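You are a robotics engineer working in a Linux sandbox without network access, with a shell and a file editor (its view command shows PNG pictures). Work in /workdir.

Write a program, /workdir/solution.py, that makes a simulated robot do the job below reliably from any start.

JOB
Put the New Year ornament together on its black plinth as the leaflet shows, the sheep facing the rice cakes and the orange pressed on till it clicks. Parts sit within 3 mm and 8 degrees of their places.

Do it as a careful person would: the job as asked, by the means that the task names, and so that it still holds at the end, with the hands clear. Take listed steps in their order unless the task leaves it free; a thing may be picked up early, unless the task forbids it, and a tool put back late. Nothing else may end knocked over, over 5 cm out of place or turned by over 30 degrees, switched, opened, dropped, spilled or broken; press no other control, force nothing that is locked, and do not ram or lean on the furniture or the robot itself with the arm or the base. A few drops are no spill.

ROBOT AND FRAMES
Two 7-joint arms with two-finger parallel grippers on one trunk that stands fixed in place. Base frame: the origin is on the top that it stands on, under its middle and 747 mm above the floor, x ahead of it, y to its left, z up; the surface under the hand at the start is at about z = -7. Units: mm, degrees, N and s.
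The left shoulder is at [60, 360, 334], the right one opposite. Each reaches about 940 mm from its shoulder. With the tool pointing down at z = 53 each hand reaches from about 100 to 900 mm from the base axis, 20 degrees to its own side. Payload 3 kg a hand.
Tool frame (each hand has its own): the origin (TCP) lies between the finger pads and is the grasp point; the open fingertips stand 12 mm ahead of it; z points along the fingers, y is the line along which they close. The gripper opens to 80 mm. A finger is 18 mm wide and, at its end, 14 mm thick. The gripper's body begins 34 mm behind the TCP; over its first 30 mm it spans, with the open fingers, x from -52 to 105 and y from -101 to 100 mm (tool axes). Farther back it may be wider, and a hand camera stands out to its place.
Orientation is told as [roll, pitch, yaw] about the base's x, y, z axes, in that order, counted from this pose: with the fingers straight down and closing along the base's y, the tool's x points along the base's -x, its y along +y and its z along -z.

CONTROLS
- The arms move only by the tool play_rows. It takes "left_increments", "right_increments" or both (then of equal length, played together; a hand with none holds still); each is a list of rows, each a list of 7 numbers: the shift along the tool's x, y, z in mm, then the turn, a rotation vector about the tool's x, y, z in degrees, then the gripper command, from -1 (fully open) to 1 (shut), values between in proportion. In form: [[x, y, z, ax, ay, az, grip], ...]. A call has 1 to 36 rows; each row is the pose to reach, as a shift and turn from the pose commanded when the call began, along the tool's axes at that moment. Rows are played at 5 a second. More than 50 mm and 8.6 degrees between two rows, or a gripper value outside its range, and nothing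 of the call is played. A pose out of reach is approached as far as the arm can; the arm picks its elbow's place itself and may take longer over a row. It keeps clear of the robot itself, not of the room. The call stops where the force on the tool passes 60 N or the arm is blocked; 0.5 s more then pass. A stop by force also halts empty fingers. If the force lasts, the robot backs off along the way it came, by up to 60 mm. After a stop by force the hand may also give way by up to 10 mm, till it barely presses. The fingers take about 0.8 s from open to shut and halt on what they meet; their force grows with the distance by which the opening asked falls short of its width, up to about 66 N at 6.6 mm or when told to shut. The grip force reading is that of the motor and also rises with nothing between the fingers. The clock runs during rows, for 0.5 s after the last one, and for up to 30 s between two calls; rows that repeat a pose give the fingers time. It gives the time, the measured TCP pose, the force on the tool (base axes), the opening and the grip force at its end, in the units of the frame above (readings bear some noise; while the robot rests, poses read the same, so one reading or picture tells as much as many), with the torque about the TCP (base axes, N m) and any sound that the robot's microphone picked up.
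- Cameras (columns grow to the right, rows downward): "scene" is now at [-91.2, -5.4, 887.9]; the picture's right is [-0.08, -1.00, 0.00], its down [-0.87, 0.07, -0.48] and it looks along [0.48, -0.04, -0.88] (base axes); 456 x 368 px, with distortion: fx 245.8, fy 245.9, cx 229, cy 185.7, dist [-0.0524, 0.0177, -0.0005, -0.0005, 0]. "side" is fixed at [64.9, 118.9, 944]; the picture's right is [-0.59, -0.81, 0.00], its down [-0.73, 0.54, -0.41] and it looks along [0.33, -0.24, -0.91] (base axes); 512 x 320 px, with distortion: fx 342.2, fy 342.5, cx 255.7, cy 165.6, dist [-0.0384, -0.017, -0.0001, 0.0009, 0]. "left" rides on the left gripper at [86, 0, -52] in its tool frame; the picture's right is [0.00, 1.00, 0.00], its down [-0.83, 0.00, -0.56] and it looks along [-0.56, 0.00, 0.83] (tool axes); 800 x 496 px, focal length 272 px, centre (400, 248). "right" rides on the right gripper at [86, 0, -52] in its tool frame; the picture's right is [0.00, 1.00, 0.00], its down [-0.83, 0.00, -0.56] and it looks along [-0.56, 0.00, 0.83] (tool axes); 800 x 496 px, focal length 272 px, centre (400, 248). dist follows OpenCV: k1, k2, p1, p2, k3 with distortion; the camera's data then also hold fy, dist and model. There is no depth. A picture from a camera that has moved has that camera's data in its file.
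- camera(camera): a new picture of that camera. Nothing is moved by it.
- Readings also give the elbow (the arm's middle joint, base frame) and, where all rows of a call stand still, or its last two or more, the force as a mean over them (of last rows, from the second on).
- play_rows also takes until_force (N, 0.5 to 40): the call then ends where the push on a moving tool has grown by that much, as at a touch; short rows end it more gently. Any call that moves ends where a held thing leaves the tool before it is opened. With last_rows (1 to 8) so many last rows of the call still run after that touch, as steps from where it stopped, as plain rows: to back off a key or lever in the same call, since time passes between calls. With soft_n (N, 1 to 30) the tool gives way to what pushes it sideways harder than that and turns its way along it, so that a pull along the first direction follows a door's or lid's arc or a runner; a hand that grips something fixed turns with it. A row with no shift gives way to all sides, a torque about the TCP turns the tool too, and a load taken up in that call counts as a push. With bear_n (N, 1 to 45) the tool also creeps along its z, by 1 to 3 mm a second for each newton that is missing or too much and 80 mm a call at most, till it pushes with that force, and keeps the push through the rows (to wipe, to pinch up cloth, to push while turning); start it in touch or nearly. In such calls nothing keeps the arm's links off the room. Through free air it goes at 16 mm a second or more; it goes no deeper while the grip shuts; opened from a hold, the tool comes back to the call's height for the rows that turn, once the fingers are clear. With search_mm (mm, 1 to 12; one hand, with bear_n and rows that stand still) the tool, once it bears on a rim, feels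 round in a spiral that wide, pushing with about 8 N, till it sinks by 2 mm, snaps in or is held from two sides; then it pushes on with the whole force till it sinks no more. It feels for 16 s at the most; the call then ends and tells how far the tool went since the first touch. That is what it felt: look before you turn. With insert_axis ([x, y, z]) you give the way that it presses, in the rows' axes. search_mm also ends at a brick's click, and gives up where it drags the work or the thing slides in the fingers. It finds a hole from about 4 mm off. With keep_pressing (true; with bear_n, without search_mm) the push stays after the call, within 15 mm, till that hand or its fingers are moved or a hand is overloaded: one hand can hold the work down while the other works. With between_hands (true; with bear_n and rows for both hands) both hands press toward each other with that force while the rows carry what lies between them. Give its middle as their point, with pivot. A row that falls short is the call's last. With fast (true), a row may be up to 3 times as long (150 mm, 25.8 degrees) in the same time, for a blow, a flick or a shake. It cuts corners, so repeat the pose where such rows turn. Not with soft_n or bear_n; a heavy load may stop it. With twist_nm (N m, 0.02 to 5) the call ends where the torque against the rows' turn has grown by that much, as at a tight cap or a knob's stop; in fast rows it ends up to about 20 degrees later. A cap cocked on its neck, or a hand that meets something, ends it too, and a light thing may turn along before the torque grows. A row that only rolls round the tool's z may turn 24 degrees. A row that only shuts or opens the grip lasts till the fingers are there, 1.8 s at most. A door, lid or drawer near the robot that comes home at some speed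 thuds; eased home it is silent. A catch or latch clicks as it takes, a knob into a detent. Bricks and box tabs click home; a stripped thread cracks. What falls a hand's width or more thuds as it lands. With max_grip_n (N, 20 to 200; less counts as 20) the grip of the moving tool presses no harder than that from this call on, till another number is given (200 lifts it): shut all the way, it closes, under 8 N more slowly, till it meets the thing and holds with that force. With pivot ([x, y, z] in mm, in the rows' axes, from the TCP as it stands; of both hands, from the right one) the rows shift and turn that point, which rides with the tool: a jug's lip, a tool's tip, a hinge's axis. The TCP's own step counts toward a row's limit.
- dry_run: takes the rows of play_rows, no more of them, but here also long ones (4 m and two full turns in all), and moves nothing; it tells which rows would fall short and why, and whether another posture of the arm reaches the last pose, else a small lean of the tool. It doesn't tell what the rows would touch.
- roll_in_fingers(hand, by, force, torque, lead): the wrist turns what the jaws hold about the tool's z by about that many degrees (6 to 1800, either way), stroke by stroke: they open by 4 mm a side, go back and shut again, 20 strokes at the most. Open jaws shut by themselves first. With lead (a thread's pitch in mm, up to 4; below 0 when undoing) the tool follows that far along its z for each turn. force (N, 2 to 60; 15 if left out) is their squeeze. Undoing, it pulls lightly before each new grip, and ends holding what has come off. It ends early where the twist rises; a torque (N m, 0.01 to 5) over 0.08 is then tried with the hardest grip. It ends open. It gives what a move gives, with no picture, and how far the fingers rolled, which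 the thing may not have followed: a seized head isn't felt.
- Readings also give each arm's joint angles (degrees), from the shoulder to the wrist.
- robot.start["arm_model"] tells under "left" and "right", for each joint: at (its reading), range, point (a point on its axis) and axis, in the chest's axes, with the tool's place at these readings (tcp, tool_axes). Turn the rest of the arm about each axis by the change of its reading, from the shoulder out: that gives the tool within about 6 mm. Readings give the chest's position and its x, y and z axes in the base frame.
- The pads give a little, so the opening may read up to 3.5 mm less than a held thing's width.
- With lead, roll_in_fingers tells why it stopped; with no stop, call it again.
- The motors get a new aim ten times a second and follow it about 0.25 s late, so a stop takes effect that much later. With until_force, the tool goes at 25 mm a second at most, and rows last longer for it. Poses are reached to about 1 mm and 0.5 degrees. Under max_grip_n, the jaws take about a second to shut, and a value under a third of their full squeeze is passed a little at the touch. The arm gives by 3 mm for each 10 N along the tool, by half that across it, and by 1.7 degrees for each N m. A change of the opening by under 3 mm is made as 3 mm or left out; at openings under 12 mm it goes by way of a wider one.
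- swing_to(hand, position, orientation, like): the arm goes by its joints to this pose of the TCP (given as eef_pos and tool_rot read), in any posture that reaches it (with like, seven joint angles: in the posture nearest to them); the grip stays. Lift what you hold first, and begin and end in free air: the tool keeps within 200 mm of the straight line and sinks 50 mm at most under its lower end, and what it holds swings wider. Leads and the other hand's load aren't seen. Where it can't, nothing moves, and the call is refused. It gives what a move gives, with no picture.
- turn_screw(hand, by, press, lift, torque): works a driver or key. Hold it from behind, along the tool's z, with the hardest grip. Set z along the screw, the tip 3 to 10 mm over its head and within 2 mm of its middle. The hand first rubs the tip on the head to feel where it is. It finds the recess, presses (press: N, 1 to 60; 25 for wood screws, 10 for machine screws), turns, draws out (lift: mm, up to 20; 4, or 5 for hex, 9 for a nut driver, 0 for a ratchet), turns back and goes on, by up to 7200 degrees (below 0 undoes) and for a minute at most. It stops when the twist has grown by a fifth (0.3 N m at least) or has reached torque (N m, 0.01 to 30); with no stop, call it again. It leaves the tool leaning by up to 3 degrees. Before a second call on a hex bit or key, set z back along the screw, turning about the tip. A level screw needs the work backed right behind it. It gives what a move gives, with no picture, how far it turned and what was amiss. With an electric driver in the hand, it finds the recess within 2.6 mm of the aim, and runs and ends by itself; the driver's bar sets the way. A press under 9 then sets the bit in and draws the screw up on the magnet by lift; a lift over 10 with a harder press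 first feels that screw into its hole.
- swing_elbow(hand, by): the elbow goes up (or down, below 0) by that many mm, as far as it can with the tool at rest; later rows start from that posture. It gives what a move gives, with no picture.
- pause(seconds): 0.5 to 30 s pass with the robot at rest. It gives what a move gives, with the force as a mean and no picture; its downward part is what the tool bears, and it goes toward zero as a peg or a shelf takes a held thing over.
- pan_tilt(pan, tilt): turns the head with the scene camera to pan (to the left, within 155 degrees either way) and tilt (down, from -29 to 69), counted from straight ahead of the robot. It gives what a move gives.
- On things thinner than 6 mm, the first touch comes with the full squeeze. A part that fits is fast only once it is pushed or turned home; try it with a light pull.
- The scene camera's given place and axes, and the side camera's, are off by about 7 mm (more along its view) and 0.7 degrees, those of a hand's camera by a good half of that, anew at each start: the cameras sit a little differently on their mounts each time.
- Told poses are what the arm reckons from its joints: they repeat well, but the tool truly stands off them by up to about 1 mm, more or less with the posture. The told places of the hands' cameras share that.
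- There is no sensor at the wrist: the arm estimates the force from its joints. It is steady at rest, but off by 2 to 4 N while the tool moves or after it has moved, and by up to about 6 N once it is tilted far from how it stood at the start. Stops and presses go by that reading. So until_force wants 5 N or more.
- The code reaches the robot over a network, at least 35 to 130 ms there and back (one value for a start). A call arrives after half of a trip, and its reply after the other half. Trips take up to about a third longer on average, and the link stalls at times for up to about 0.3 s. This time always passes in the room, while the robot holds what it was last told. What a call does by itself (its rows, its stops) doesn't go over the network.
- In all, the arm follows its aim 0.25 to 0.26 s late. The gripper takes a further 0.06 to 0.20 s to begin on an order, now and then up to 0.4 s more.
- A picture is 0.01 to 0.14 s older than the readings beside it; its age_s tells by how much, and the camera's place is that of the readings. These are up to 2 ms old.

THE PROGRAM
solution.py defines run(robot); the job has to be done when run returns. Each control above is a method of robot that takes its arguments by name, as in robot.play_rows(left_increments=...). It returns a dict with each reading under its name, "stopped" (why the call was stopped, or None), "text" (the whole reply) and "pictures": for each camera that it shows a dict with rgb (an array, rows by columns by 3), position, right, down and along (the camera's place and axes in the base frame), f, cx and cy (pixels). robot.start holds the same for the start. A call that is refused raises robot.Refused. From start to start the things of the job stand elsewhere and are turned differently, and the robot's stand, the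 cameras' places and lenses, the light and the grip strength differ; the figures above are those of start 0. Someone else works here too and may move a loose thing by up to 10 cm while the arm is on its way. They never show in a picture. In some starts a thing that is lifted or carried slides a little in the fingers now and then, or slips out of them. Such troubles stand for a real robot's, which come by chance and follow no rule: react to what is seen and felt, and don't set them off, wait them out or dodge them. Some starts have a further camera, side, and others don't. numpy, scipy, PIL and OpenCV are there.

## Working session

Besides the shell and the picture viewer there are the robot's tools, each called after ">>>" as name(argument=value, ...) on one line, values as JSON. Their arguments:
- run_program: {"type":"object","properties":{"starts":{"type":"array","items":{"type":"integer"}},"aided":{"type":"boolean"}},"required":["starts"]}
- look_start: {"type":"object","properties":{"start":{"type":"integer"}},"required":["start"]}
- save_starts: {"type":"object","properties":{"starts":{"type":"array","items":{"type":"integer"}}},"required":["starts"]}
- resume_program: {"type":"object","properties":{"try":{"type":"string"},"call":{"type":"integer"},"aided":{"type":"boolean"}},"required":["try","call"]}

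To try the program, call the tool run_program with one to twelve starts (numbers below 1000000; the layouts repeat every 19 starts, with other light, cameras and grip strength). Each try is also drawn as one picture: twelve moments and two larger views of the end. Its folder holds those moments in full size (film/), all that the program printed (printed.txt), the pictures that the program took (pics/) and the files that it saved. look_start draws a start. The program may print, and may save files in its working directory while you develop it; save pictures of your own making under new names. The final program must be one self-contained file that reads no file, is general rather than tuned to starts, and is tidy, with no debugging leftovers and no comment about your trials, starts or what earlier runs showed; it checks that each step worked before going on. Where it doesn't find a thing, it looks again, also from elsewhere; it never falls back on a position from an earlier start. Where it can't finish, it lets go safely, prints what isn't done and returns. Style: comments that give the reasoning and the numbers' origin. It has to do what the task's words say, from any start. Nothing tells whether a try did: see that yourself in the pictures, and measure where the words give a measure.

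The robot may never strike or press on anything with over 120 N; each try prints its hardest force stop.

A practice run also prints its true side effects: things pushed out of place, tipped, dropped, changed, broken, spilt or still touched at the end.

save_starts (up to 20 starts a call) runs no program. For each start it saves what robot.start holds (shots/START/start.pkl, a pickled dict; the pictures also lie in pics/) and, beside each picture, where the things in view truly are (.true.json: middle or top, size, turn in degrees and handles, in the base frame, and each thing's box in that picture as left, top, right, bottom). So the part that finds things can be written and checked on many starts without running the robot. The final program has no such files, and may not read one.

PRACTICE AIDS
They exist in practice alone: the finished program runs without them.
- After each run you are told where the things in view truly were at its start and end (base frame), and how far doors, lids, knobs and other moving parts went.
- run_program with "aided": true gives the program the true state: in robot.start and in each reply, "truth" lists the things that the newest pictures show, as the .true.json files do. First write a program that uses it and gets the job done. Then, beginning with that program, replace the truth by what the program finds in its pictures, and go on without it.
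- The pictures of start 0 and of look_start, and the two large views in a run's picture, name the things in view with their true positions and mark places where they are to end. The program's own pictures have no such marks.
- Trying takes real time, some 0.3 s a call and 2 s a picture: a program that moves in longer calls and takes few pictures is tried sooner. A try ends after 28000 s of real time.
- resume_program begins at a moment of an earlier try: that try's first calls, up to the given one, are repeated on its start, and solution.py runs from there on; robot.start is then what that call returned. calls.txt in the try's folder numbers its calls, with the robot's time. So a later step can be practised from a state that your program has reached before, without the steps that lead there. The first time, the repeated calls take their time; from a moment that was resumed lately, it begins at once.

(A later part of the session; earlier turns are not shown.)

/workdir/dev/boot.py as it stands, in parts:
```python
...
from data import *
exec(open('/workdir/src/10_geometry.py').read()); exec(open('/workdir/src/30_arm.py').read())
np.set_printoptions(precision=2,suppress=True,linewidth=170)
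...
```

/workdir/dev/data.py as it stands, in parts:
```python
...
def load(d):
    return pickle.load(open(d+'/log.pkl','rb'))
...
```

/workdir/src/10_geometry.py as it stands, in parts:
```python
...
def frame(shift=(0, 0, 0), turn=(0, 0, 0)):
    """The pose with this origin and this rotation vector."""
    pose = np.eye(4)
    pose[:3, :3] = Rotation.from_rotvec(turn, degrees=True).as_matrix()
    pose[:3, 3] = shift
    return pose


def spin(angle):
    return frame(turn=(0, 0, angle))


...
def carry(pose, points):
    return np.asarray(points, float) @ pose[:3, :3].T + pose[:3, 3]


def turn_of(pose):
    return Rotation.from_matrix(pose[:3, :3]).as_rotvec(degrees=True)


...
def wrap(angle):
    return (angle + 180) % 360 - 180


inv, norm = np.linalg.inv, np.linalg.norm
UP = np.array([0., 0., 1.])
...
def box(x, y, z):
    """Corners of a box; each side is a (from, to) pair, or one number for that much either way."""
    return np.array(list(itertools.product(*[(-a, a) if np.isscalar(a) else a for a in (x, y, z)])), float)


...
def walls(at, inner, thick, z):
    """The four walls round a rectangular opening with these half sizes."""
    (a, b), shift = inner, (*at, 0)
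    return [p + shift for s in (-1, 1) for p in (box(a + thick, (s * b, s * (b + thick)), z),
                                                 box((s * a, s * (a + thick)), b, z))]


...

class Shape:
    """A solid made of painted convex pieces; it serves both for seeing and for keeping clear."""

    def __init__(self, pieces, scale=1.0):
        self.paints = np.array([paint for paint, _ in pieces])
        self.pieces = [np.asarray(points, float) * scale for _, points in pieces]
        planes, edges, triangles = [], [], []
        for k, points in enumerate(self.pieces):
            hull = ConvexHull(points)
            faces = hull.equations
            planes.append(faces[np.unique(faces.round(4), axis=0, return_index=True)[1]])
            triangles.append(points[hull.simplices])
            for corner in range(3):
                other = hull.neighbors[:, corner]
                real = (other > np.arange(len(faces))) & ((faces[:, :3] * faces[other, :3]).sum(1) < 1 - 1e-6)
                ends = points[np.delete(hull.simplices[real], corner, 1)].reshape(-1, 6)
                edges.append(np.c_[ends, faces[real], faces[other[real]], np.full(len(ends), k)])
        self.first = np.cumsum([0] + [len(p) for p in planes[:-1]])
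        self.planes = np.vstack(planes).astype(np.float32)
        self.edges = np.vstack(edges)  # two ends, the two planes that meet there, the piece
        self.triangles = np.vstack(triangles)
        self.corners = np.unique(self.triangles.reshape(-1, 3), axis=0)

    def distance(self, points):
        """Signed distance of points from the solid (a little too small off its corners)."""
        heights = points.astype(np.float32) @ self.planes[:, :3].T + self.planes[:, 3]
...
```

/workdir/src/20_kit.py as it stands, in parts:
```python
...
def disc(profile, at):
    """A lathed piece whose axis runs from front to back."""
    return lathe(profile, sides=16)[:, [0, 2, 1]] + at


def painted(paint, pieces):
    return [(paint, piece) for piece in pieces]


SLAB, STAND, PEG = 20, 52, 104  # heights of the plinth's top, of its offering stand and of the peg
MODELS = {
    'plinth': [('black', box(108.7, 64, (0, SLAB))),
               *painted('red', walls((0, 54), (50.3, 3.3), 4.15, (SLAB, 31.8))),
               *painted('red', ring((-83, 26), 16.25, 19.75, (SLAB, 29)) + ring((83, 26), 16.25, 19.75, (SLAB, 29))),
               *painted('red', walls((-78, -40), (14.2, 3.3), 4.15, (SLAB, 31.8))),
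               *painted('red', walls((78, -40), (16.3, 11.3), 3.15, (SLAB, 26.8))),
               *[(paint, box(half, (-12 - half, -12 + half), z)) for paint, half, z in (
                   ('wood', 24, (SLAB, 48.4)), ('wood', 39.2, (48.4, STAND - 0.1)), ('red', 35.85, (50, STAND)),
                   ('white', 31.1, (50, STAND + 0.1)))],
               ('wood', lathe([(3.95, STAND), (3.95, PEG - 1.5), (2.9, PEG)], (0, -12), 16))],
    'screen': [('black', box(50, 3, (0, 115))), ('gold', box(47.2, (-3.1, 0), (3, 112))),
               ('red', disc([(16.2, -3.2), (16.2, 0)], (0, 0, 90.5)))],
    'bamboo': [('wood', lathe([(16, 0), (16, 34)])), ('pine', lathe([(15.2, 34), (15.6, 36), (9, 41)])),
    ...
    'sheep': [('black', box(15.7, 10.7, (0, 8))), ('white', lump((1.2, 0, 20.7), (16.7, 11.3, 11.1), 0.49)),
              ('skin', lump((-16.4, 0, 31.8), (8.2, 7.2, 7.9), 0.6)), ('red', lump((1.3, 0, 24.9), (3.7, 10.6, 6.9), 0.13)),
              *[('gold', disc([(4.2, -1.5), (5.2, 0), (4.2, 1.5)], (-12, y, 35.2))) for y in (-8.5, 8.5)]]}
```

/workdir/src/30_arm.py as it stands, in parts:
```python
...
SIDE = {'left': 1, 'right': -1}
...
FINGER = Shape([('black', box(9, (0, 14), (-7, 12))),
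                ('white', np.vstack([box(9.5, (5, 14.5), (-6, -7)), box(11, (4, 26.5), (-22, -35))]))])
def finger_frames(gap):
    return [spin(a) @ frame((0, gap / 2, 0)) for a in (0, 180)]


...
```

View /workdir/v/a.png

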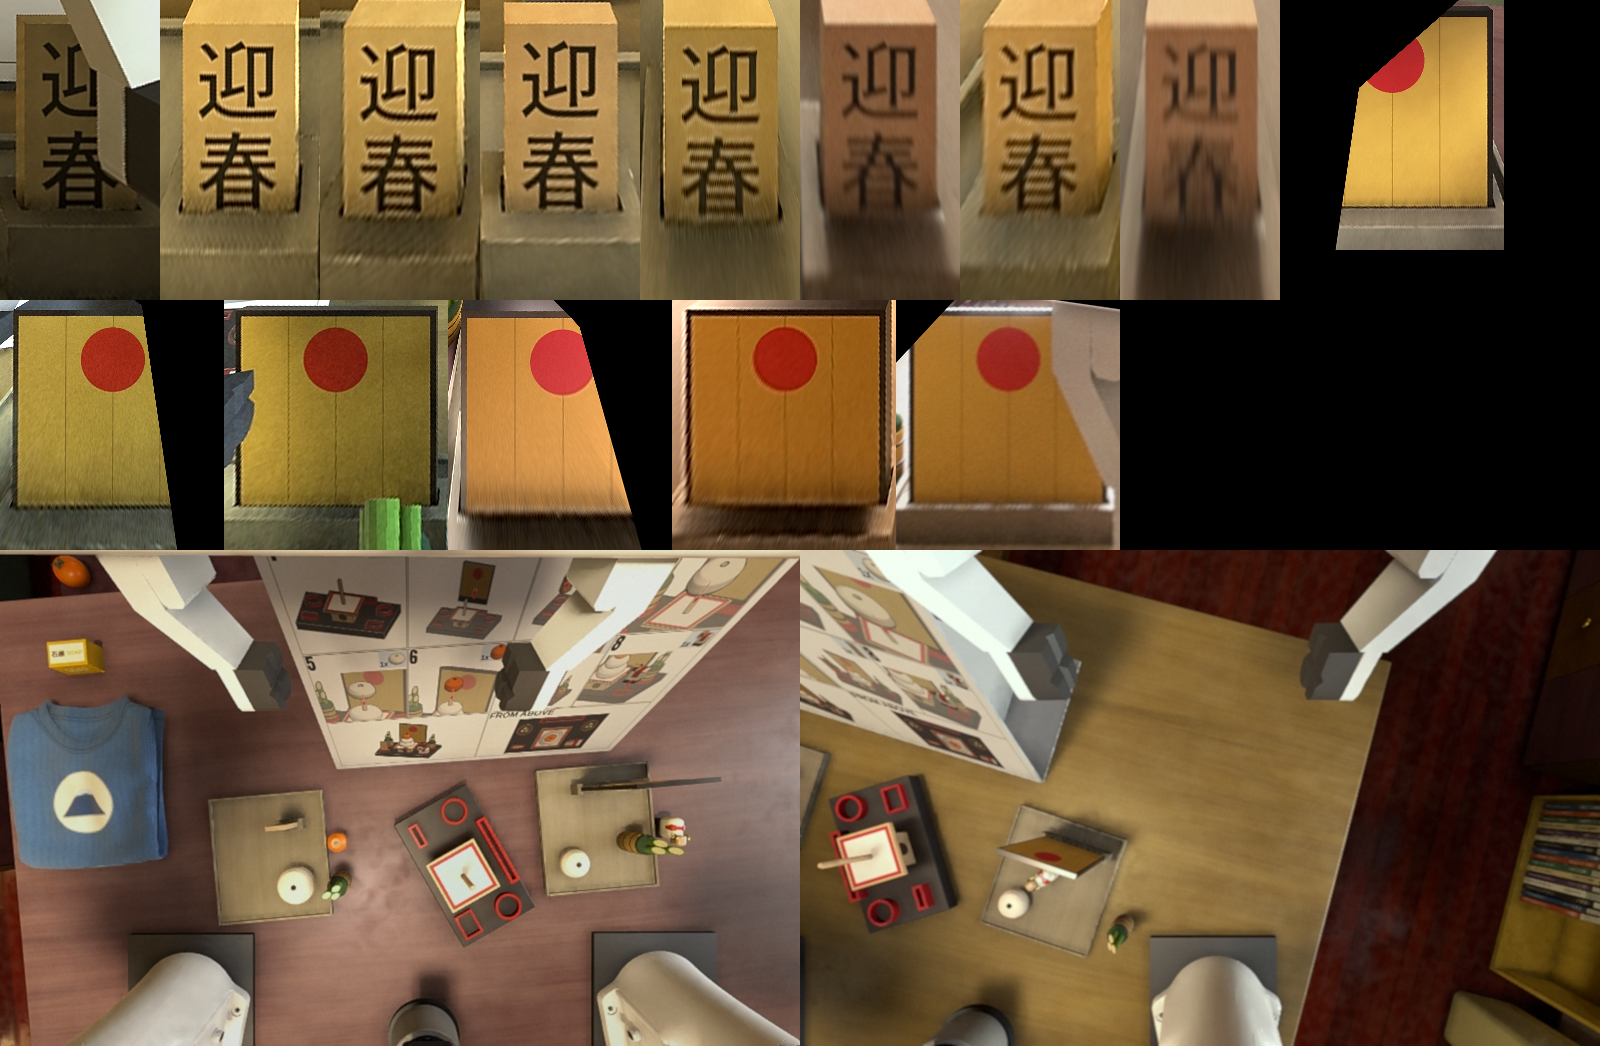

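```bash
cd /workdir
python3 - <<'E'
s=open('src/10_geometry.py').read()
s=s.replace('''        self.paints = np.array([paint for paint, _ in pieces])
''','''        self.paints = np.array([list(PAINTS).index(paint) for paint, _ in pieces])
''')
s=s.replace('''class Shape:''','''# The range of each paint in three measures that light and camera change little: the logarithms of
# red / green, of green / blue, and of the brightness against the picture's white.
PAINTS = {'any': ((-9, 0.15, 9), (-9, 0.25, 9), (-9, -0.5, 9)),  # least, typical, most; typical is a table top
          'red': ((0.55, 1.0, 9), (-9, 0.15, 0.55), (-9, -0.7, 9)),
          'orange': ((0.33, 0.5, 0.85), (0.48, 0.9, 9), (-1.0, -0.2, 9)),
          'gold': ((0.03, 0.2, 0.33), (0.45, 0.7, 9), (-0.9, -0.25, 9)),
          'green': ((-9, -0.2, -0.09), (0.3, 0.7, 9), (-9, -0.7, 9)),
          'pine': ((-9, -0.15, -0.05), (0.1, 0.35, 9), (-9, -0.95, -0.3)),
          'cream': ((-0.12, 0.02, 0.15), (0.12, 0.25, 0.45), (-0.25, 0.15, 9)),
          'white': ((-0.15, 0, 0.1), (-0.15, 0.04, 0.17), (-0.05, 0.15, 9)),
          'black': ((-0.05, 0.1, 0.22), (-0.1, 0.08, 0.3), (-9, -1.15, -0.75)),
          'dark': ((-9, 0.1, 9), (-9, 0.2, 9), (-9, -1.2, -0.6)),
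          'wood': ((0.04, 0.15, 0.3), (0.13, 0.3, 0.65), (-1.2, -0.3, 0.35)),
          'grey': ((0, 0.08, 0.16), (0.08, 0.18, 0.32), (-1.1, -0.4, 0.1))}


class Shape:''')
s=s.replace('''        self.corners = np.unique(self.triangles.reshape(-1, 3), axis=0)
''','''        self.corners = np.unique(self.triangles.reshape(-1, 3), axis=0)
        self.middle = (self.corners.min(0) + self.corners.max(0)) / 2
        self.radius = norm(self.corners - self.middle, axis=1).max()
''')
open('src/10_geometry.py','w').write(s)
s=open('src/20_kit.py').read()
s=s.replace("('skin', ","('wood', ")
s=s.replace('''('gold', box(47.2, (-3.1, 0), (3, 112))),
               ('red', disc([(16.2, -3.2), (16.2, 0)], (0, 0, 90.5)))],''','''('gold', box(47.2, 3.05, (3, 112))),
               ('red', disc([(16.2, -3.1), (16.2, 3.1)], (0, 0, 90.5)))],''')
s=s.replace('''for y in (-8.5, 8.5)]]}''','''for y in (-8.5, 8.5)]],
    'tray': painted('grey', [box(86, 96, (0, FLOOR)), *walls((0, 0), (86, 96), 4, (0, 11))]),
    'screen rack': painted('grey', walls((0, 0), (51, 3.8), 4.3, (0, 18))),
    'sign rack': painted('grey', walls((0, 0), (15, 3.8), 4.3, (0, 18))),
    # The leaflet is an A3 sheet on an easel, of the same size with any kit.
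    'leaflet': [('white', np.array([[x, y, z] for x in (-210, 210) for y, z in ((-96, 0), (38, 265), (96, 0))]))]}
RACKS = {'screen': (20, 65, FLOOR), 'sign': (40, 50, FLOOR)}  # where on their trays these two stand''')
s=s.replace("SLAB, STAND, PEG = 20, 52, 104  # heights of the plinth's top, of its offering stand and of the peg\n","SLAB, STAND, PEG = 20, 52, 104  # heights of the plinth's top, of its offering stand and of the peg\nFLOOR = 6  # and of a tray's floor\n")
open('src/20_kit.py','w').write(s)
E
cat > src/40_vision.py <<'E'


# ---------------------------------------------------------------- seeing
# A thing is measured by laying its model's edges on the edges in pictures of the hands' cameras.

LEAST, TYPICAL, MOST = np.array(list(PAINTS.values()), np.float32).transpose(2, 0, 1)
BLUR = np.float32([0.06, 0.1, 0.2])  # how softly a paint's range ends, in each of its measures


def likeness(tones, paint):
    """1 where a colour lies in the paint's range, falling to 0 outside it."""
    excess = np.maximum(np.maximum(LEAST[paint] - tones, tones - MOST[paint]), 0) / BLUR
    return np.exp(-0.5 * (excess ** 2).sum(-1))


class Thing:
    """A model and where it is."""

    def __init__(self, name, shape, pose):
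        self.name, self.shape, self.pose = name, shape, pose

    def at(self, pose):
        return Thing(self.name, self.shape, pose)

    @property
    def middle(self):
        return carry(self.pose, self.shape.middle)

    def cast(self, origin, rays):
        back = inv(self.pose)
        return self.shape.cast(carry(back, origin), rays @ back[:3, :3].T)


class View:
    """A picture from a hand's camera."""

    def __init__(self, picture, arm):
        self.arm, self.tool, self.told = arm, arm.pose, frame(picture['position'])
        self.told[:3, :3] = Rotation.from_matrix(np.c_[picture['right'], picture['down'], picture['along']]).as_matrix()
        self.focal, self.centre = picture['f'], np.array([picture['cx'], picture['cy']]) - 0.5
        self.rgb = picture['rgb'].astype(np.float32)
        # Paper, fingers and cakes are white, so the palest tenth of the picture shows its colour cast.
        colours = self.rgb[::3, ::3].reshape(-1, 3)
        colours = colours[colours.max(1) <= max(249, np.median(colours.max(1)))]
        self.white = np.median(colours[colours.min(1) >= np.percentile(colours.min(1), 90)], 0) + 1
        self.fingers = [Thing('finger', FINGER, self.tool @ finger) for finger in finger_frames(arm.gap)]

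    @property
    def pose(self):
        return self.told @ self.arm.mount_error

    def project(self, points):
        local = carry(inv(self.pose), points)
        return self.centre + self.focal * local[..., :2] / np.maximum(local[..., 2:], 1)

    def rays(self, pixels):
        return np.c_[(pixels - self.centre) / self.focal, np.ones(len(pixels))] @ self.pose[:3, :3].T

    def shows(self, pixels, margin=4):
        return (np.abs(pixels - self.centre) < self.centre - margin).all(-1)

    def colours(self, pixels):
        return cv2.remap(self.rgb, pixels.astype(np.float32), None, cv2.INTER_LINEAR)

    def tones(self, colours):
        """The measures in which PAINTS are told; the 0.08 keeps the grain of dark places down."""
        return np.log(colours / self.white + 0.08) @ np.float32([[1, 0, 0.5], [-1, 1, 0.5], [0, -1, 0]])

    def hidden(self, points, others):
        """Which points lie behind the fingers or the other things."""
        eye, hidden = self.pose[:3, 3], np.zeros(len(points), bool)
        rays = points - eye
        lengths = norm(rays, axis=1)
        for other in self.fingers + list(others):
            to = other.middle - eye
            near = ~hidden & (norm(np.cross(rays, to), axis=1) < other.shape.radius * lengths)
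            if near.any():
                hidden[near] = (1 - other.cast(eye, rays[near])[0]) * lengths[near] > 0.3
        return hidden


def outline(thing, eye, focal, spacing, wanted=None):
    """Points on the edges of a thing that show from the eye, spacing pixels apart; for each a step of one
    pixel across the edge, and the paints before and behind that step."""
    shape, back = thing.shape, inv(thing.pose)
    edges, origin = shape.edges, carry(back, eye)
    first, second = edges[:, 6:9] @ origin + edges[:, 9] > 0, edges[:, 10:13] @ origin + edges[:, 13] > 0
    sharp = (edges[:, 6:9] * edges[:, 10:13]).sum(1) < 0.5  # gentler creases are shaded smoothly
    edges = edges[(first != second) | first & sharp]
    a, b = carry(thing.pose, edges[:, :3]) - eye, carry(thing.pose, edges[:, 3:6]) - eye
    across = np.cross(a, b)
    lengths = focal * norm(across, axis=1) / (norm(a, axis=1) * norm(b, axis=1))
    marks = np.arange(spacing / 2, lengths.sum(), spacing)
    k = np.searchsorted(np.cumsum(lengths), marks)
    rays = a[k] + ((np.cumsum(lengths)[k] - marks) / lengths[k])[:, None] * (b - a)[k]
    steps = across[k] * (norm(rays, axis=1) / norm(across[k], axis=1) / focal)[:, None]
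    keep = np.flatnonzero(wanted(eye + rays)) if wanted else np.arange(len(rays))
    keep = keep[(1 - thing.cast(eye, rays[keep])[0]) * norm(rays[keep], axis=1) < 0.3]
    rays, steps = rays[keep], steps[keep]
    far, piece, face = [r.reshape(2, -1) for r in thing.cast(eye, np.vstack([rays - 0.7 * steps, rays + 0.7 * steps]))]
    paints, normals = np.where(np.isfinite(far), shape.paints[piece], 0), shape.planes[face, :3]
    jump = np.abs(np.diff(np.minimum(far, 9), axis=0))[0] * norm(rays, axis=1) > 4
    real = (paints[0] != paints[1]) | (paints[0] > 0) & (jump | ((normals[0] * normals[1]).sum(1) < 0.5))
    return eye + rays[real], steps[real], paints[:, real]


class Edges:
    """A thing's outline in one view, with the offset and the strength of the picture's edge at each point."""

    def __init__(self, thing, view, reach, others=(), spacing=3):
        points, steps, paints = outline(thing, view.pose[:3, 3], view.focal, spacing,
                                        lambda points: view.shows(view.project(points)))
        clear = ~(view.hidden(points - 3 * steps, others) | view.hidden(points + 3 * steps, others))
        self.view, self.points, paints = view, points[clear], paints[:, clear]
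        pixels = view.project(self.points)
        along = view.project(self.points + 0.01 * np.cross(self.points - view.pose[:3, 3], steps[clear])) - pixels
        along /= norm(along, axis=1)[:, None]
        self.normals = along @ [[0, -1], [1, 0]]
        self.counts = np.where(paints[0] == paints[1], 0.4, 1.0)  # a crease shows only in a lucky light
        self.offsets = self.strengths = np.zeros(0)
        if not len(pixels):
            return
        offsets = np.arange(-reach - 1.5, reach + 1.6, 0.5)
        lines = pixels[:, None] + offsets[:, None] * self.normals[:, None]
        strips = [view.colours(lines + side * along[:, None]) for side in (-1, 0, 1)]
        colours = sum(strips) / 3
        change, sideways = norm(colours[:, 2:] - colours[:, :-2], axis=2), norm(strips[2] - strips[0], axis=2)[:, 3:-3]
        before, here, after = change[:, 1:-3], change[:, 2:-2], change[:, 3:-1]
        tones = view.tones(colours)
        # An edge counts if it is distinct, runs the right way, and has the right paints on its two sides.
        least = 4 + 0.05 * norm(colours[:, 3:-3], axis=2)
        strength = here ** 2 / (here ** 2 + least ** 2 + 0.6 * sideways ** 2) * (here >= before) * (here > after)
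        seen, expected = (tones[:, 6:] - tones[:, :-6]) / BLUR, (TYPICAL[paints[1]] - TYPICAL[paints[0]]) / BLUR
        agreement = (seen * expected[:, None]).sum(2) / (norm(seen, axis=2) * norm(expected, axis=1)[:, None] + 1e-6)
        sure = np.clip(norm(expected, axis=1) / 2 - 0.5, 0, 1)[:, None]
        strength *= 1 - sure * np.clip(0.6 - 1.2 * agreement, 0, 1)
        strength *= (0.6 + 0.4 * likeness(tones[:, :-6], paints[0, :, None])) * (0.6 + 0.4 * likeness(tones[:, 6:], paints[1, :, None]))
        offsets = offsets[3:-3] + 0.25 * (before - after) / np.minimum(before - 2 * here + after, -1e-6)
        best = np.arange(len(pixels)), (strength * np.exp(-(np.minimum(np.abs(offsets), 99) / reach) ** 2)).argmax(1)
        self.strengths = strength[best]
        self.offsets = np.where(self.strengths > 0, offsets[best], 0)
        # Errors along an outline hang together, so many points tell little more than forty.
        self.weights = self.strengths * self.counts / (1 + (self.offsets / (0.3 + reach / 4)) ** 2) ** 2
        self.weights *= 40 / (40 + len(pixels)) / (0.15 + reach / 15) ** 2

    def slopes(self):
        """How far the offsets move with a shift of each point (base axes), and with the camera's pose."""
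        local = carry(inv(self.view.pose), self.points)
        slopes = self.view.focal / local[:, 2:] * np.c_[self.normals, -(self.normals * local[:, :2]).sum(1) / local[:, 2]]
        return slopes @ self.view.pose[:3, :3].T, -np.c_[slopes, np.radians(np.cross(local, slopes))]


def support(thing, views, others=()):
    """The share of a thing's outline that the pictures bear out, and how many of its points they show."""
    found = shown = 0
    for view in views:
        edges = Edges(thing, view, 2, others)
        found += (edges.counts * edges.strengths * np.exp(-(edges.offsets / 1.3) ** 2)).sum()
        shown += edges.counts.sum()
    return found / (shown + 3), shown


def fit(thing, views, slack, reaches, others=(), pivot=None, calibrate=False):
    """The thing moved onto its edges in the pictures, looking as many pixels far as each of reaches in turn.
    slack is how far it may be off, in shifts along and turns about the axes of pivot. With calibrate its
    size and the mounts of the cameras are fitted, too."""
    pivot = frame(thing.middle) if pivot is None else pivot
    arms = list(dict.fromkeys(view.arm for view in views)) if calibrate else []
    slack = np.r_[slack, 0.03 if calibrate else 1e-6, [3, 3, 5, 0.4, 0.4, 0.4] * len(arms)]
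    unknowns = np.r_[np.zeros(7), [x for arm in arms for x in (*arm.mount_error[:3, 3], *turn_of(arm.mount_error))]]
    start = inv(pivot) @ thing.pose
    for reach in reaches:
        normal, pull = np.diag(slack ** -2.0), -unknowns / slack ** 2
        for view in views:
            edges = Edges(thing, view, reach, others, max(2.5, reach * 0.7))
            if len(edges.points):
                slopes, camera = edges.slopes()
                slopes, levers = slopes @ pivot[:3, :3], carry(inv(pivot), edges.points) - unknowns[:3]
                rows = np.column_stack([slopes, np.radians(np.cross(levers, slopes)), (levers * slopes).sum(1),
                                        *[camera * (arm is view.arm) for arm in arms]])
                normal += rows.T @ (rows * edges.weights[:, None])
                pull += rows.T @ (edges.offsets * edges.weights)
        unknowns += np.linalg.solve(normal, pull)
        size = np.diag([1 + unknowns[6]] * 3 + [1]) if calibrate else np.eye(4)
        thing = thing.at(pivot @ frame(unknowns[:3], unknowns[3:6]) @ size @ start)
        for arm, error in zip(arms, unknowns[7:].reshape(-1, 6)):
            arm.mount_error = frame(error[:3], error[3:])
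    return thing


class Map:
    """Pictures laid on level planes and averaged, to find where a model's view from above fits in."""
    TURNS = 8  # directions of edges that are told apart

    def __init__(self, views, centre, half, step, blind=()):
        self.views, self.step, self.layers = views, step, {}
        self.size = tuple(int(2 * h / step) for h in half)
        self.corner = np.array(centre[:2]) - half
        self.pictures = []
        for view in views:
            fine = step * view.focal / max(view.pose[2, 3] - centre[2], 80)  # pixels to a cell
            clear = np.ones(view.rgb.shape[:2], np.uint8)
            for thing in view.fingers + list(blind):
                for piece in thing.shape.pieces:
                    cv2.fillConvexPoly(clear, cv2.convexHull(view.project(carry(thing.pose, piece)).astype(np.int32)), 0)
            self.pictures.append(np.dstack([cv2.GaussianBlur(view.rgb, (0, 0), 0.3 * fine), cv2.erode(clear, np.ones((9, 9)))]))

    def layer(self, height):
        """For each cell at that height, how like each paint it is and how like an edge in each direction."""
        if height not in self.layers:
            total, seen = np.zeros((len(PAINTS) + self.TURNS, *self.size[::-1]), np.float32), 0
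            cells = np.array([[self.step, 0, self.corner[0]], [0, self.step, self.corner[1]], [0, 0, height], [0, 0, 1]])
            for view, picture in zip(self.views, self.pictures):
                lens = np.array([[view.focal, 0, view.centre[0]], [0, view.focal, view.centre[1]], [0, 0, 1]])
                warp = lens @ inv(view.pose)[:3] @ cells
                flat = cv2.warpPerspective(picture, warp, self.size, flags=cv2.INTER_LINEAR | cv2.WARP_INVERSE_MAP)
                depth = warp[2, 0] * np.arange(self.size[0]) + warp[2, 1] * np.arange(self.size[1])[:, None] + warp[2, 2]
                weight = cv2.erode(flat[..., 3], np.ones((3, 3))) * (depth > 20) * np.float32(300 / np.maximum(depth, 150))
                tones = view.tones(flat[..., :3])
                gx, gy = [cv2.Sobel(tones / BLUR, -1, k, 1 - k, scale=1 / 8) for k in (1, 0)]
                xx, xy, yy = [(a * b) @ np.ones(3, np.float32) for a, b in ((gx, gx), (gx, gy), (gy, gy))]
                for paint in range(1, len(PAINTS)):
                    total[paint] += weight * likeness(tones, paint)
                for k, a in enumerate(np.arange(self.TURNS) * 2 * np.pi / self.TURNS):
                    along = np.maximum(((xx - yy) * float(np.cos(a)) + 2 * xy * float(np.sin(a))) / (xx + yy + 0.12), 0)
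                    total[len(PAINTS) + k] += weight * cv2.dilate(along ** 2, np.ones((2, 2)))
                seen = seen + weight
            self.layers[height] = total / (seen + 0.3)
        return self.layers[height]

    def search(self, thing, yaws, count):
        """The best few places for a thing that lies as this one does, turned by any of the yaws."""
        eye, focal = thing.middle + 3000 * UP, 3000 / self.step
        points, steps, paints = outline(thing, eye, focal, max(1.0, thing.shape.radius / self.step / 8))
        slopes = np.degrees(np.arctan2(steps[:, 1], steps[:, 0]))
        side = np.linspace(-1, 1, 40) * thing.shape.radius
        rays = np.array([(x, y, -3000) for x in side for y in side])
        far, piece, _ = thing.cast(eye, rays)
        spots, paints = eye + rays[far < 9] * far[far < 9, None], thing.shape.paints[piece[far < 9]]
        chosen = [np.flatnonzero(paints == paint) for paint in set(paints)]
        chosen = np.concatenate([c[np.linspace(0, len(c) - 1, min(len(c), 12)).astype(int)] for c in chosen])
        points = np.vstack([points, spots[chosen]]) - (*eye[:2], 0)
        weights = np.r_[np.full(len(slopes), 1 / len(slopes)), np.full(len(chosen), 0.6 / len(chosen))]
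        rise = 2 * self.step
        layers = [self.layer(rise * round(z / rise)) for z in points[:, 2]]
        (w, h), scores = self.size, np.zeros((len(yaws), *self.size[::-1]), np.float32)
        for score, yaw in zip(scores, yaws):
            shifts = np.round(carry(spin(yaw), points)[:, :2] / self.step).astype(int)
            kinds = np.r_[len(PAINTS) + np.round((slopes + yaw) * self.TURNS / 180).astype(int) % self.TURNS, paints[chosen]]
            for layer, kind, (x, y), weight in zip(layers, kinds, shifts, weights.tolist()):
                score[max(-y, 0):h - y, max(-x, 0):w - x] += weight * layer[kind, max(y, 0):h + y, max(x, 0):w + x]
        found, apart = [], int(max(12, thing.shape.radius / 3) / self.step)
        for _ in range(count):
            k, y, x = np.unravel_index(scores.argmax(), scores.shape)
            place = frame((*(self.corner + (x * self.step, y * self.step)), 0)) @ spin(yaws[k]) @ frame((*-eye[:2], 0))
            found.append((scores[k, y, x], thing.at(place @ thing.pose)))
            scores[np.abs(wrap(yaws - yaws[k])) < 60, max(y - apart, 0):y + apart, max(x - apart, 0):x + apart] = 0
        return found
E
cat > dev/lib.py <<'E'
import sys,glob,time,pickle; sys.path.insert(0,'/workdir/dev')
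for _f in sorted(glob.glob('/workdir/src/*.py')): exec(compile(open(_f).read(),_f,'exec'))
np.set_printoptions(precision=2,suppress=True,linewidth=170)
from types import SimpleNamespace as NS
class FakeArm:
    def __init__(s,side): s.side=side; s.mount_error=np.eye(4)
def mkview(l,arm):
    arm.pose,arm.gap=l['pose'],l['gap']; v=View(l['pic'],arm); v.tag=l.get('tag'); return v
vec=lambda M:np.r_[M[:3,3],turn_of(M)]
def oldsets():
    CAL,PL,_=pickle.load(open('/workdir/dev/cal.pkl','rb')); out=[]
    FN={'screen':'goldscreen','bamboo':'bamboodecoration','large cake':'largecake','small cake':'smallcake','orange':'woodenorange','sign':'greetingsign','sheep':'claysheep'}
    for d,cal in CAL:
        log,truth=pickle.load(open(f'/workdir/{d}/log.pkl','rb')); arms={s:FakeArm(s) for s in SIDE}
        for s in SIDE: arms[s].mount_error=cal[s]@frame(turn=(-.5/272*57.3,0,0))
        pl=[p for p in PL if p[0]==d][0]
        things=[('plinth',pl[1])]+[(n,P) for n,f in FN.items() for dd,P,s in pickle.load(open(f'/workdir/dev/fit_{f}.pkl','rb'))[1] if dd==d]
        out.append(NS(d=d,views=[mkview(l,arms[l['side']]) for l in log[1:]],truth=truth,scale=pl[2],table=pl[1][2,3],things=things,arms=arms))
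    return out
def draw(view,things,sc=3,pad=15,full=False,others=()):
    px=np.vstack([view.project(Edges(t,view,1,others,1.5).points) for t in things]+[view.project(things[0].middle)[None]])
    lo=np.clip(px.min(0)-pad,0,(780,480)).astype(int); hi=np.maximum(px.max(0)+pad,lo+10).astype(int)
    if full: lo,hi=np.array([0,0]),np.array([800,496])
    im=view.rgb[lo[1]:hi[1],lo[0]:hi[0]]; im=np.clip(im*min(2,240/np.percentile(im,99)),0,255).astype('u1')
    im=cv2.resize(im,None,fx=sc,fy=sc,interpolation=cv2.INTER_CUBIC)
    for p in (px-lo+.5)*sc-.5: cv2.circle(im,tuple(np.round(p).astype(int).tolist()),0 if sc<5 else 1,(0,255,255),-1)
    return np.ascontiguousarray(im[::-1,::-1])
def sheet(ims,out,width=1600):
    rows=[];cur=[];w=0
    for im in ims:
        if cur and w+im.shape[1]>width: rows.append(cur);cur=[];w=0
        cur.append(im);w+=im.shape[1]
    rows.append(cur); W=max(sum(i.shape[1] for i in r) for r in rows)
    S=np.zeros((sum(max(i.shape[0] for i in r) for r in rows),W,3),'u1');y=0
    for r in rows:
        x=0
        for i in r: S[y:y+i.shape[0],x:x+i.shape[1]]=i;x+=i.shape[1]
        y+=max(i.shape[0] for i in r)
    cv2.imwrite(out,S[...,::-1])
E
cat > /tmp/a.py <<'E'
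exec(open('/workdir/dev/lib.py').read())
SS=oldsets()
from collections import defaultdict
D=defaultdict(list); t0=time.time(); n=0
for S in SS:
    sh={n:Shape(m,S.scale) for n,m in MODELS.items()}; things=[Thing(n,sh[n],P) for n,P in S.things]
    for t in things:
        for v in S.views:
            s,k=support(t,[v],[o for o in things if o is not t]); n+=1
            if k>12:
                far=norm(t.middle-v.pose[:3,3])>260
                D[t.name,far].append((s,support(t.at(frame((5,4,0))@t.pose),[v])[0],support(t.at(frame((25,-34,0))@t.pose),[v])[0]))
print((time.time()-t0)/n)
for k in sorted(D): a=np.array(D[k]); print(k,len(a),np.percentile(a[:,0],[5,20,50,90]),np.percentile(a[:,1],[50,95]),np.percentile(a[:,2],[50,95]))
E
export OMP_NUM_THREADS=1 OPENBLAS_NUM_THREADS=1; time python3 /tmp/a.py
```

```text
0.008466662170094386
('bamboo', np.False_) 72 [0.31 0.42 0.52 0.65] [0.1  0.21] [0.03 0.08]
('bamboo', np.True_) 91 [0.27 0.39 0.53 0.64] [0.15 0.28] [0.05 0.16]
('large cake', np.False_) 47 [0.28 0.48 0.65 0.76] [0.07 0.11] [0.02 0.05]
('large cake', np.True_) 60 [0.35 0.51 0.67 0.83] [0.14 0.25] [0.03 0.08]
('orange', np.False_) 30 [0.01 0.32 0.56 0.75] [0.07 0.12] [0.01 0.03]
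('orange', np.True_) 47 [0.01 0.31 0.47 0.68] [0.1  0.32] [0.01 0.06]
('plinth', np.False_) 73 [0.27 0.5  0.58 0.71] [0.08 0.14] [0.03 0.05]
('plinth', np.True_) 67 [0.17 0.29 0.46 0.65] [0.14 0.29] [0.04 0.07]
('screen', np.False_) 47 [0.2  0.26 0.41 0.62] [0.07 0.16] [0.03 0.13]
('screen', np.True_) 65 [0.03 0.15 0.34 0.56] [0.08 0.21] [0.04 0.16]
('sheep', np.False_) 43 [0.33 0.41 0.47 0.59] [0.06 0.14] [0.03 0.07]
('sheep', np.True_) 68 [0.13 0.27 0.39 0.52] [0.11 0.18] [0.03 0.1 ]
('sign', np.False_) 35 [0.23 0.32 0.48 0.58] [0.15 0.3 ] [0.06 0.17]
('sign', np.True_) 56 [0.3  0.39 0.49 0.61] [0.24 0.41] [0.1 0.2]
('small cake', np.False_) 43 [0.27 0.49 0.69 0.82] [0.04 0.11] [0.01 0.03]
('small cake', np.True_) 59 [0.15 0.29 0.52 0.73] [0.08 0.16] [0.02 0.07]
real	0m15.166s
user	0m13.765s
sys	0m1.289s
```

```bash
cd /workdir && cat > /tmp/a.py <<'E'
exec(open('/workdir/dev/lib.py').read())
SS=oldsets()
unit={n:Shape(m) for n,m in MODELS.items()}; mid=Shape(MODELS['plinth'],.965)
for S in SS:
    good={s:S.arms[s].mount_error for s in SIDE}
    for side in SIDE:
        arm=S.arms[side]; arm.mount_error=np.eye(4); t0=time.time()
        vs=[v for v in S.views if v.arm is arm and v.tag=='survey']
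        M=Map(vs,(400,0,-5),(350,450),6)
        c=M.search(Thing('leaflet',unit['leaflet'],frame((0,0,-5))),np.arange(-180,180,3),3)
        tl=[t for t in S.truth if 'leaflet' in t['name']][0]; L=frame((*tl['centre'][:2],S.table))@spin(tl['yaw'])
        f=[fit(t,vs,(20,20,6,.3,.3,5),(14,10,6,4,2)) for s,t in c]
        print(S.d[-8:],side[0],'leaflet',[(round(float(s),2),round(support(g,vs)[0],2),vec(inv(L)@g.pose)[[0,1,2,5]].round().tolist()) for (s,t),g in zip(c,f)],round(time.time()-t0,1))
        t0=time.time(); M=Map(vs,(350,0,-5),(250,350),4,[f[0]])
        c=M.search(Thing('plinth',mid,frame((0,0,-5))),np.arange(-180,180,4),3); P=S.things[0][1]
        print('      plinth',[(round(float(s),2),vec(inv(P)@t.pose)[[0,1,5]].round().tolist()) for s,t in c],round(time.time()-t0,1))
        t=Thing('plinth',unit['plinth'],c[0][1].pose@np.diag([.965]*3+[1])); t0=time.time()
        t=fit(t,vs,(10,10,6,.1,.1,5),(8,6,4,3,2,2),calibrate=True); s1=support(t,vs)[0]
        vs+=[v for v in S.views if v.arm is arm and v.tag=='plinth']
        t=fit(t,vs,(10,10,6,.1,.1,5),(14,10,7,5,3,2,2,1.5),calibrate=True); s=norm(t.pose[:3,0]); Q=t.pose@np.diag([1/s]*3+[1])
        print('      cal',round(s1,2),np.array([support(t,[v])[0] for v in vs]),round(s/S.scale,4),vec(inv(P)@Q),vec(inv(good[side])@arm.mount_error),round(time.time()-t0,1))
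E
export OMP_NUM_THREADS=1 OPENBLAS_NUM_THREADS=1; time python3 /tmp/a.py 2>&1 | sed 's/np.float64//g'
```

```text
6_start0 l leaflet [(0.61, (0.06), [-103.0, -187.0, 4.0, -2.0]), (0.57, (0.07), [44.0, -245.0, 2.0, -98.0]), (0.56, (0.06), [-14.0, -198.0, 0.0, 178.0])] 0.4
      plinth [(0.36, [-161.0, 4.0, 5.0]), (0.35, [200.0, 142.0, -99.0]), (0.35, [203.0, 9.0, -59.0])] 0.4
      cal 0.13 [0.12 0.12 0.04 0.06 0.16 0.05] 0.9954 [-156.1    -1.97    1.45   -0.02   -0.02    4.6 ] [-0.98 -1.8  -5.62  0.14  0.72  0.05] 1.1
6_start0 r leaflet [(0.61, (0.07), [-43.0, -184.0, 3.0, -5.0]), (0.58, (0.1), [79.0, -197.0, 3.0, -8.0]), (0.57, (0.06), [-42.0, -144.0, 3.0, -157.0])] 0.3
      plinth [(0.34, [-19.0, 260.0, 93.0]), (0.33, [-151.0, -9.0, 9.0]), (0.32, [-74.0, 114.0, 109.0])] 0.4
      cal 0.05 [0.04 0.05 0.05 0.05 0.04 0.12] 1.0283 [-19.34 265.42   0.24  -0.01   0.03  93.71] [ 2.14 -0.02 -3.54  0.01  0.17  0.59] 0.8
7_start3 l leaflet [(0.65, (0.07), [-205.0, -227.0, 2.0, 176.0]), (0.65, (0.08), [-132.0, -200.0, 2.0, 6.0]), (0.61, (0.41), [12.0, 3.0, -2.0, 180.0])] 0.3
      plinth [(0.5, [-138.0, 218.0, -126.0]), (0.49, [-203.0, 94.0, 58.0]), (0.49, [-250.0, -12.0, -118.0])] 0.4
      cal 0.06 [0.06 0.06 0.06 0.03 0.08 0.06] 0.9899 [-138.68  221.84    1.09   -0.03   -0.05 -127.21] [ 1.93  1.85  0.31 -0.17  0.45 -0.01] 0.8
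7_start3 r leaflet [(0.65, (0.33), [-11.0, -1.0, -4.0, 180.0]), (0.6, (0.1), [79.0, -187.0, 6.0, -1.0]), (0.6, (0.29), [91.0, -2.0, 4.0, 180.0])] 0.3
      plinth [(1.01, [-4.0, -0.0, -2.0]), (0.75, [-3.0, -15.0, 178.0]), (0.61, [-13.0, -9.0, 86.0])] 0.4
      cal 0.6 [0.63 0.57 0.58 0.7  0.64 0.62] 0.9996 [ 0.43  0.05 -0.75 -0.03 -0.03  0.12] [ 0.53 -0.4   1.22  0.03 -0.13 -0.13] 1.5
7_start4 l leaflet [(0.54, (0.07), [-102.0, -213.0, -0.0, 8.0]), (0.52, (0.03), [-116.0, -142.0, -3.0, -178.0]), (0.52, (0.69), [1.0, 2.0, -8.0, 1.0])] 0.4
      plinth [(0.41, [-14.0, 185.0, -71.0]), (0.38, [-64.0, 212.0, 101.0]), (0.38, [-12.0, 177.0, -163.0])] 0.4
      cal 0.04 [0.03 0.04 0.02 0.07 0.06 0.01] 0.996 [-13.22 185.9    0.06  -0.01  -0.04 -71.71] [-3.05  0.35  4.87 -0.24  0.44  0.1 ] 0.7
7_start4 r leaflet [(0.55, (0.07), [-103.0, -86.0, 1.0, 176.0]), (0.55, (0.07), [46.0, -101.0, 1.0, -161.0]), (0.54, (0.06), [11.0, -190.0, 0.0, 2.0])] 0.4
      plinth [(0.86, [-1.0, 1.0, -3.0]), (0.65, [-2.0, -24.0, -179.0]), (0.61, [11.0, -12.0, -91.0])] 0.4
      cal 0.69 [0.68 0.7  0.8  0.7  0.73 0.73] 0.9982 [ 0.25 -0.05  0.75 -0.    0.02 -0.1 ] [ 0.23  0.63  0.29  0.13 -0.07  0.1 ] 1.5
7_start6 l leaflet [(0.6, (0.03), [-54.0, -224.0, -1.0, -20.0]), (0.59, (0.11), [0.0, -156.0, 2.0, 159.0]), (0.58, (0.06), [96.0, -202.0, -4.0, 139.0])] 0.4
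      plinth [(0.44, [-105.0, 243.0, 6.0]), (0.42, [-143.0, 232.0, 6.0]), (0.42, [-147.0, 231.0, -162.0])] 0.4
      cal 0.05 [0.04 0.06 0.02 0.   0.05 0.05] 1.0403 [-105.07  243.31   -1.75    0.02   -0.01    4.18] [-1.96 -4.79 -3.75 -0.19  0.13 -0.04] 0.9
7_start6 r leaflet [(0.59, (0.06), [19.0, -190.0, -0.0, -2.0]), (0.53, (0.07), [-96.0, -175.0, 0.0, -8.0]), (0.51, (0.05), [40.0, -139.0, -4.0, -167.0])] 0.4
      plinth [(0.72, [4.0, 4.0, 2.0]), (0.61, [5.0, -12.0, -178.0]), (0.49, [-8.0, -12.0, 94.0])] 0.4
      cal 0.65 [0.69 0.62 0.78 0.79 0.76 0.74] 1.0007 [ 0.28 -0.39 -0.78 -0.11  0.   -0.1 ] [ 0.71 -0.31  1.    0.01 -0.13  0.07] 1.5
_start10 l leaflet [(0.65, (0.09), [-78.0, -185.0, 5.0, -0.0]), (0.64, (0.32), [-49.0, -2.0, 6.0, -180.0]), (0.59, (0.08), [-223.0, -209.0, 2.0, 15.0])] 0.4
      plinth [(0.66, [-9.0, 5.0, 1.0]), (0.64, [-12.0, -6.0, -179.0]), (0.53, [1.0, -5.0, -87.0])] 0.4
      cal 0.6 [0.56 0.63 0.68 0.63 0.63] 0.9992 [ 0.3  -0.23  0.43 -0.07 -0.   -0.13] [ 0.18  0.49  0.52  0.04 -0.12  0.08] 1.2
_start10 r leaflet [(0.67, (0.1), [-110.0, -180.0, 3.0, -168.0]), (0.63, (0.08), [-36.0, -183.0, 7.0, -3.0]), (0.61, (0.1), [-147.0, -199.0, 4.0, 10.0])] 0.4
      plinth [(0.84, [-2.0, 4.0, 1.0]), (0.71, [-1.0, -13.0, -179.0]), (0.59, [-16.0, -6.0, 85.0])] 0.4
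      cal 0.65 [0.65 0.65 0.79 0.73] 1.0012 [-0.56  0.25  0.53 -0.07  0.1  -0.02] [ 0.67  0.78 -0.2   0.1  -0.03  0.01] 1.1
_start15 l leaflet [(0.64, (0.06), [142.0, -235.0, -4.0, 13.0]), (0.59, (0.07), [164.0, -233.0, -4.0, -170.0]), (0.58, (0.04), [31.0, -186.0, -5.0, -2.0])] 0.4
      plinth [(0.47, [39.0, 245.0, 3.0]), (0.46, [123.0, 169.0, 179.0]), (0.46, [155.0, 166.0, -93.0])] 0.4
      cal 0.04 [0.04 0.05 0.03 0.01 0.05 0.06] 0.9429 [ 39.24 240.55   3.93   0.07   0.01   1.4 ] [ 0.74  1.59  2.21 -0.07 -0.4   0.72] 0.9
_start15 r leaflet [(0.65, (0.07), [149.0, -191.0, -1.0, 175.0]), (0.64, (0.25), [162.0, -213.0, -17.0, 3.0]), (0.63, (0.07), [272.0, -199.0, -2.0, 174.0])] 0.4
      plinth [(0.67, [-2.0, 11.0, -1.0]), (0.54, [-5.0, -18.0, 175.0]), (0.49, [-17.0, -2.0, 83.0])] 0.4
      cal 0.64 [0.57 0.62 0.69 0.6  0.15 0.23] 1.0015 [-0.18  2.28  4.11  0.05  0.13  0.06] [ 1.45  2.48 -4.01  0.33  0.02 -0.05] 1.6
_start16 l leaflet [(0.65, (0.06), [194.0, -218.0, 0.0, -16.0]), (0.52, (0.07), [380.0, -263.0, 2.0, -13.0]), (0.52, (0.06), [152.0, -124.0, 5.0, 164.0])] 0.4
      plinth [(0.46, [1.0, 7.0, 3.0]), (0.46, [199.0, -195.0, 51.0]), (0.44, [170.0, -236.0, 51.0])] 0.4
      cal 0.68 [0.73 0.63 0.72 0.22 0.67] 1.0028 [ 0.38  2.05 -4.62 -0.03 -0.13  0.01] [ 1.46 -1.97  4.66 -0.15  0.06  0.04] 1.3
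_start16 r leaflet [(0.64, (0.42), [-6.0, -0.0, 7.0, 180.0]), (0.54, (0.02), [157.0, -124.0, 6.0, 26.0]), (0.53, (0.39), [-50.0, -0.0, 11.0, -0.0])] 0.4
      plinth [(1.05, [5.0, 6.0, -1.0]), (0.85, [4.0, -10.0, 179.0]), (0.61, [18.0, -6.0, -89.0])] 0.4
      cal 0.59 [0.57 0.6  0.63 0.59 0.58 0.64] 1.0059 [ 0.24  0.31  0.69  0.01 -0.    0.22] [ 0.61  0.87 -1.31  0.1  -0.19 -0.21] 1.5
real	0m29.293s
user	0m28.531s
sys	0m0.653s
```

```bash
cd /workdir && python3 - <<'E'
s=open('src/40_vision.py').read()
a=s.index("        eye, focal = thing.middle + 3000 * UP"); b=s.index("        found, apart = [], int(")
s=s[:a]+'''        eye, focal = thing.middle + 3000 * UP, 3000 / self.step
        points, steps, paints = outline(thing, eye, focal, max(1.0, thing.shape.radius / self.step / 8))
        slopes = np.degrees(np.arctan2(steps[:, 1], steps[:, 0]))
        # Each edge should show, with the thing's paint on its side of it and not on the other.
        marks = [(point, slope, 0, 1 / len(points)) for point, slope in zip(points, slopes)]
        for side, way in (0, -1), (1, 1):
            for point, step, paint, other in zip(points, steps, paints[side], paints[1 - side]):
                if paint and paint != other:
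                    marks += [(point + way * step, 0, paint, 0.6 / len(points)),
                              (point - way * step * (1 if other else 2), 0, paint, -0.6 / len(points))]
        points, slopes, paints, weights = map(np.array, zip(*marks))
        rise = 2 * self.step
        layers = [self.layer(rise * round(z / rise)) for z in points[:, 2]]
        (w, h), scores = self.size, np.zeros((len(yaws), *self.size[::-1]), np.float32)
        for score, yaw in zip(scores, yaws):
            shifts = np.round(carry(spin(yaw), points - eye)[:, :2] / self.step).astype(int)
            kinds = np.where(paints, paints, len(PAINTS) + np.round((slopes + yaw) * self.TURNS / 180).astype(int) % self.TURNS)
            for layer, kind, (x, y), weight in zip(layers, kinds, shifts, weights.tolist()):
                score[max(-y, 0):h - y, max(-x, 0):w - x] += weight * layer[kind, max(y, 0):h + y, max(x, 0):w + x]
'''+s[b:]
open('src/40_vision.py','w').write(s)
s=open('src/10_geometry.py').read()
s=s.replace('''          'black': ((''','''          'paper': ((-0.15, 0, 0.1), (-0.15, 0.04, 0.14), (-0.6, 0, 9)),
          'black': ((''')
open('src/10_geometry.py','w').write(s)
s=open('src/20_kit.py').read()
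s=s.replace('''    'leaflet': [('white', np.array([[x, y, z] for x in (-210, 210) for y, z in ((-96, 0), (38, 265), (96, 0))]))]}''','''    'leaflet': [('paper', np.array([[x, y, z] for x in (-210, 210) for y, z in ((-96, 0), (-94, 0), (38, 265), (40, 265))]))],
    'easel': [('paper', np.array([[x, y, z] for x in (-210, 210) for y, z in ((-96, 0), (38, 265), (96, 0))]))]}''')
open('src/20_kit.py','w').write(s)
E
cat > /tmp/a.py <<'E'
exec(open('/workdir/dev/lib.py').read())
SS=oldsets()
unit={n:Shape(m) for n,m in MODELS.items()}; mid=Shape(MODELS['plinth'],.965)
for S in SS:
    for a in S.arms.values(): a.mount_error=np.eye(4)
    for sides in (('left','right'),):
        t0=time.time()
        vs=[v for v in S.views if v.arm.side in sides and v.tag=='survey']
        M=Map(vs,(450,0,-5),(350,450),6)
        c=M.search(Thing('leaflet',unit['leaflet'],frame((0,0,-5))),np.arange(-150,-30,2),8)
        tl=[t for t in S.truth if 'leaflet' in t['name']][0]; L=frame((*tl['centre'][:2],S.table))@spin(tl['yaw'])
        f=[fit(t,vs,(20,20,6,.3,.3,5),(14,10,6,4,2)) for s,t in c]; su=[support(g,vs)[0] for g in f]; k=int(np.argmax(su))
        print(S.d[-8:],'leaflet',k,np.array([s for s,t in c]),np.array(su),vec(inv(L)@f[k].pose),round(time.time()-t0,1))
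        t0=time.time(); M=Map(vs,(350,0,-5),(250,350),4,[f[k]])
        c=M.search(Thing('plinth',mid,frame((0,0,-5))),np.arange(-180,180,4),3); P=S.things[0][1]
        print('      plinth',[(round(float(s),2),vec(inv(P)@t.pose)[[0,1,5]].round().tolist()) for s,t in c],round(time.time()-t0,1))
E
export OMP_NUM_THREADS=1 OPENBLAS_NUM_THREADS=1; time python3 /tmp/a.py 2>&1 | sed 's/np.float64//g'
```

```text
6_start0 leaflet 6 [0.49 0.49 0.48 0.48 0.47 0.45 0.45 0.44] [0.06 0.03 0.07 0.05 0.05 0.02 0.49 0.06] [-6.66 -0.37  2.89 -1.03 -0.7  -1.53] 0.8
      plinth [(0.95, [-4.0, 4.0, 1.0]), (0.61, [-1.0, -5.0, -179.0]), (0.42, [11.0, -6.0, -91.0])] 1.4
7_start3 leaflet 0 [0.65 0.65 0.58 0.5  0.48 0.47 0.46 0.45] [0.09 0.05 0.05 0.05 0.05 0.02 0.02 0.02] [ 17.29 -62.81  -1.24   0.24  -0.13  -4.17] 0.8
      plinth [(0.81, [-6.0, -4.0, -2.0]), (0.57, [-7.0, -22.0, 178.0]), (0.39, [-15.0, -12.0, 86.0])] 1.4
7_start4 leaflet 4 [0.7  0.66 0.63 0.62 0.6  0.47 0.46 0.45] [0.07 0.07 0.08 0.06 0.09 0.02 0.03 0.03] [128.05 -88.84  -2.35  -0.06   0.05  11.11] 0.8
      plinth [(0.46, [-4.0, -4.0, 1.0]), (0.37, [14.0, -91.0, 5.0]), (0.28, [-1.0, 1.0, 173.0])] 1.4
7_start6 leaflet 1 [0.54 0.52 0.5  0.5  0.5  0.48 0.45 0.43] [0.06 0.08 0.03 0.07 0.05 0.03 0.03 0.03] [ 108.3  -152.16   -2.8    -0.36   -0.13  -10.66] 0.8
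      plinth [(0.93, [2.0, -1.0, 2.0]), (0.57, [3.0, -21.0, 178.0]), (0.41, [-39.0, -4.0, 2.0])] 1.4
_start10 leaflet 6 [0.57 0.52 0.48 0.46 0.46 0.45 0.44 0.42] [0.06 0.05 0.07 0.02 0.02 0.08 0.09 0.07] [ 31.94 -99.23   4.55   0.29  -0.75 -14.01] 0.8
      plinth [(0.86, [-5.0, 8.0, 1.0]), (0.52, [-8.0, -7.0, -179.0]), (0.4, [-46.0, 5.0, -3.0])] 1.4
_start15 leaflet 7 [0.58 0.54 0.53 0.5  0.48 0.47 0.47 0.47] [0.09 0.15 0.06 0.02 0.02 0.04 0.02 0.15] [ 172.04 -208.75    3.94   -0.04   -0.48    4.39] 0.8
      plinth [(0.77, [-2.0, 3.0, -1.0]), (0.43, [-1.0, -9.0, -177.0]), (0.4, [0.0, 51.0, 179.0])] 1.4
_start16 leaflet 0 [0.46 0.46 0.46 0.45 0.45 0.44 0.43 0.41] [0.53 0.02 0.1  0.05 0.02 0.02 0.05 0.09] [-1.78 -1.35  3.95 -0.42 -0.06 -0.38] 0.8
      plinth [(0.96, [0.0, 3.0, -1.0]), (0.69, [2.0, -5.0, -177.0]), (0.43, [14.0, -5.0, -89.0])] 1.4
real	0m17.683s
user	0m16.950s
sys	0m0.656s
```

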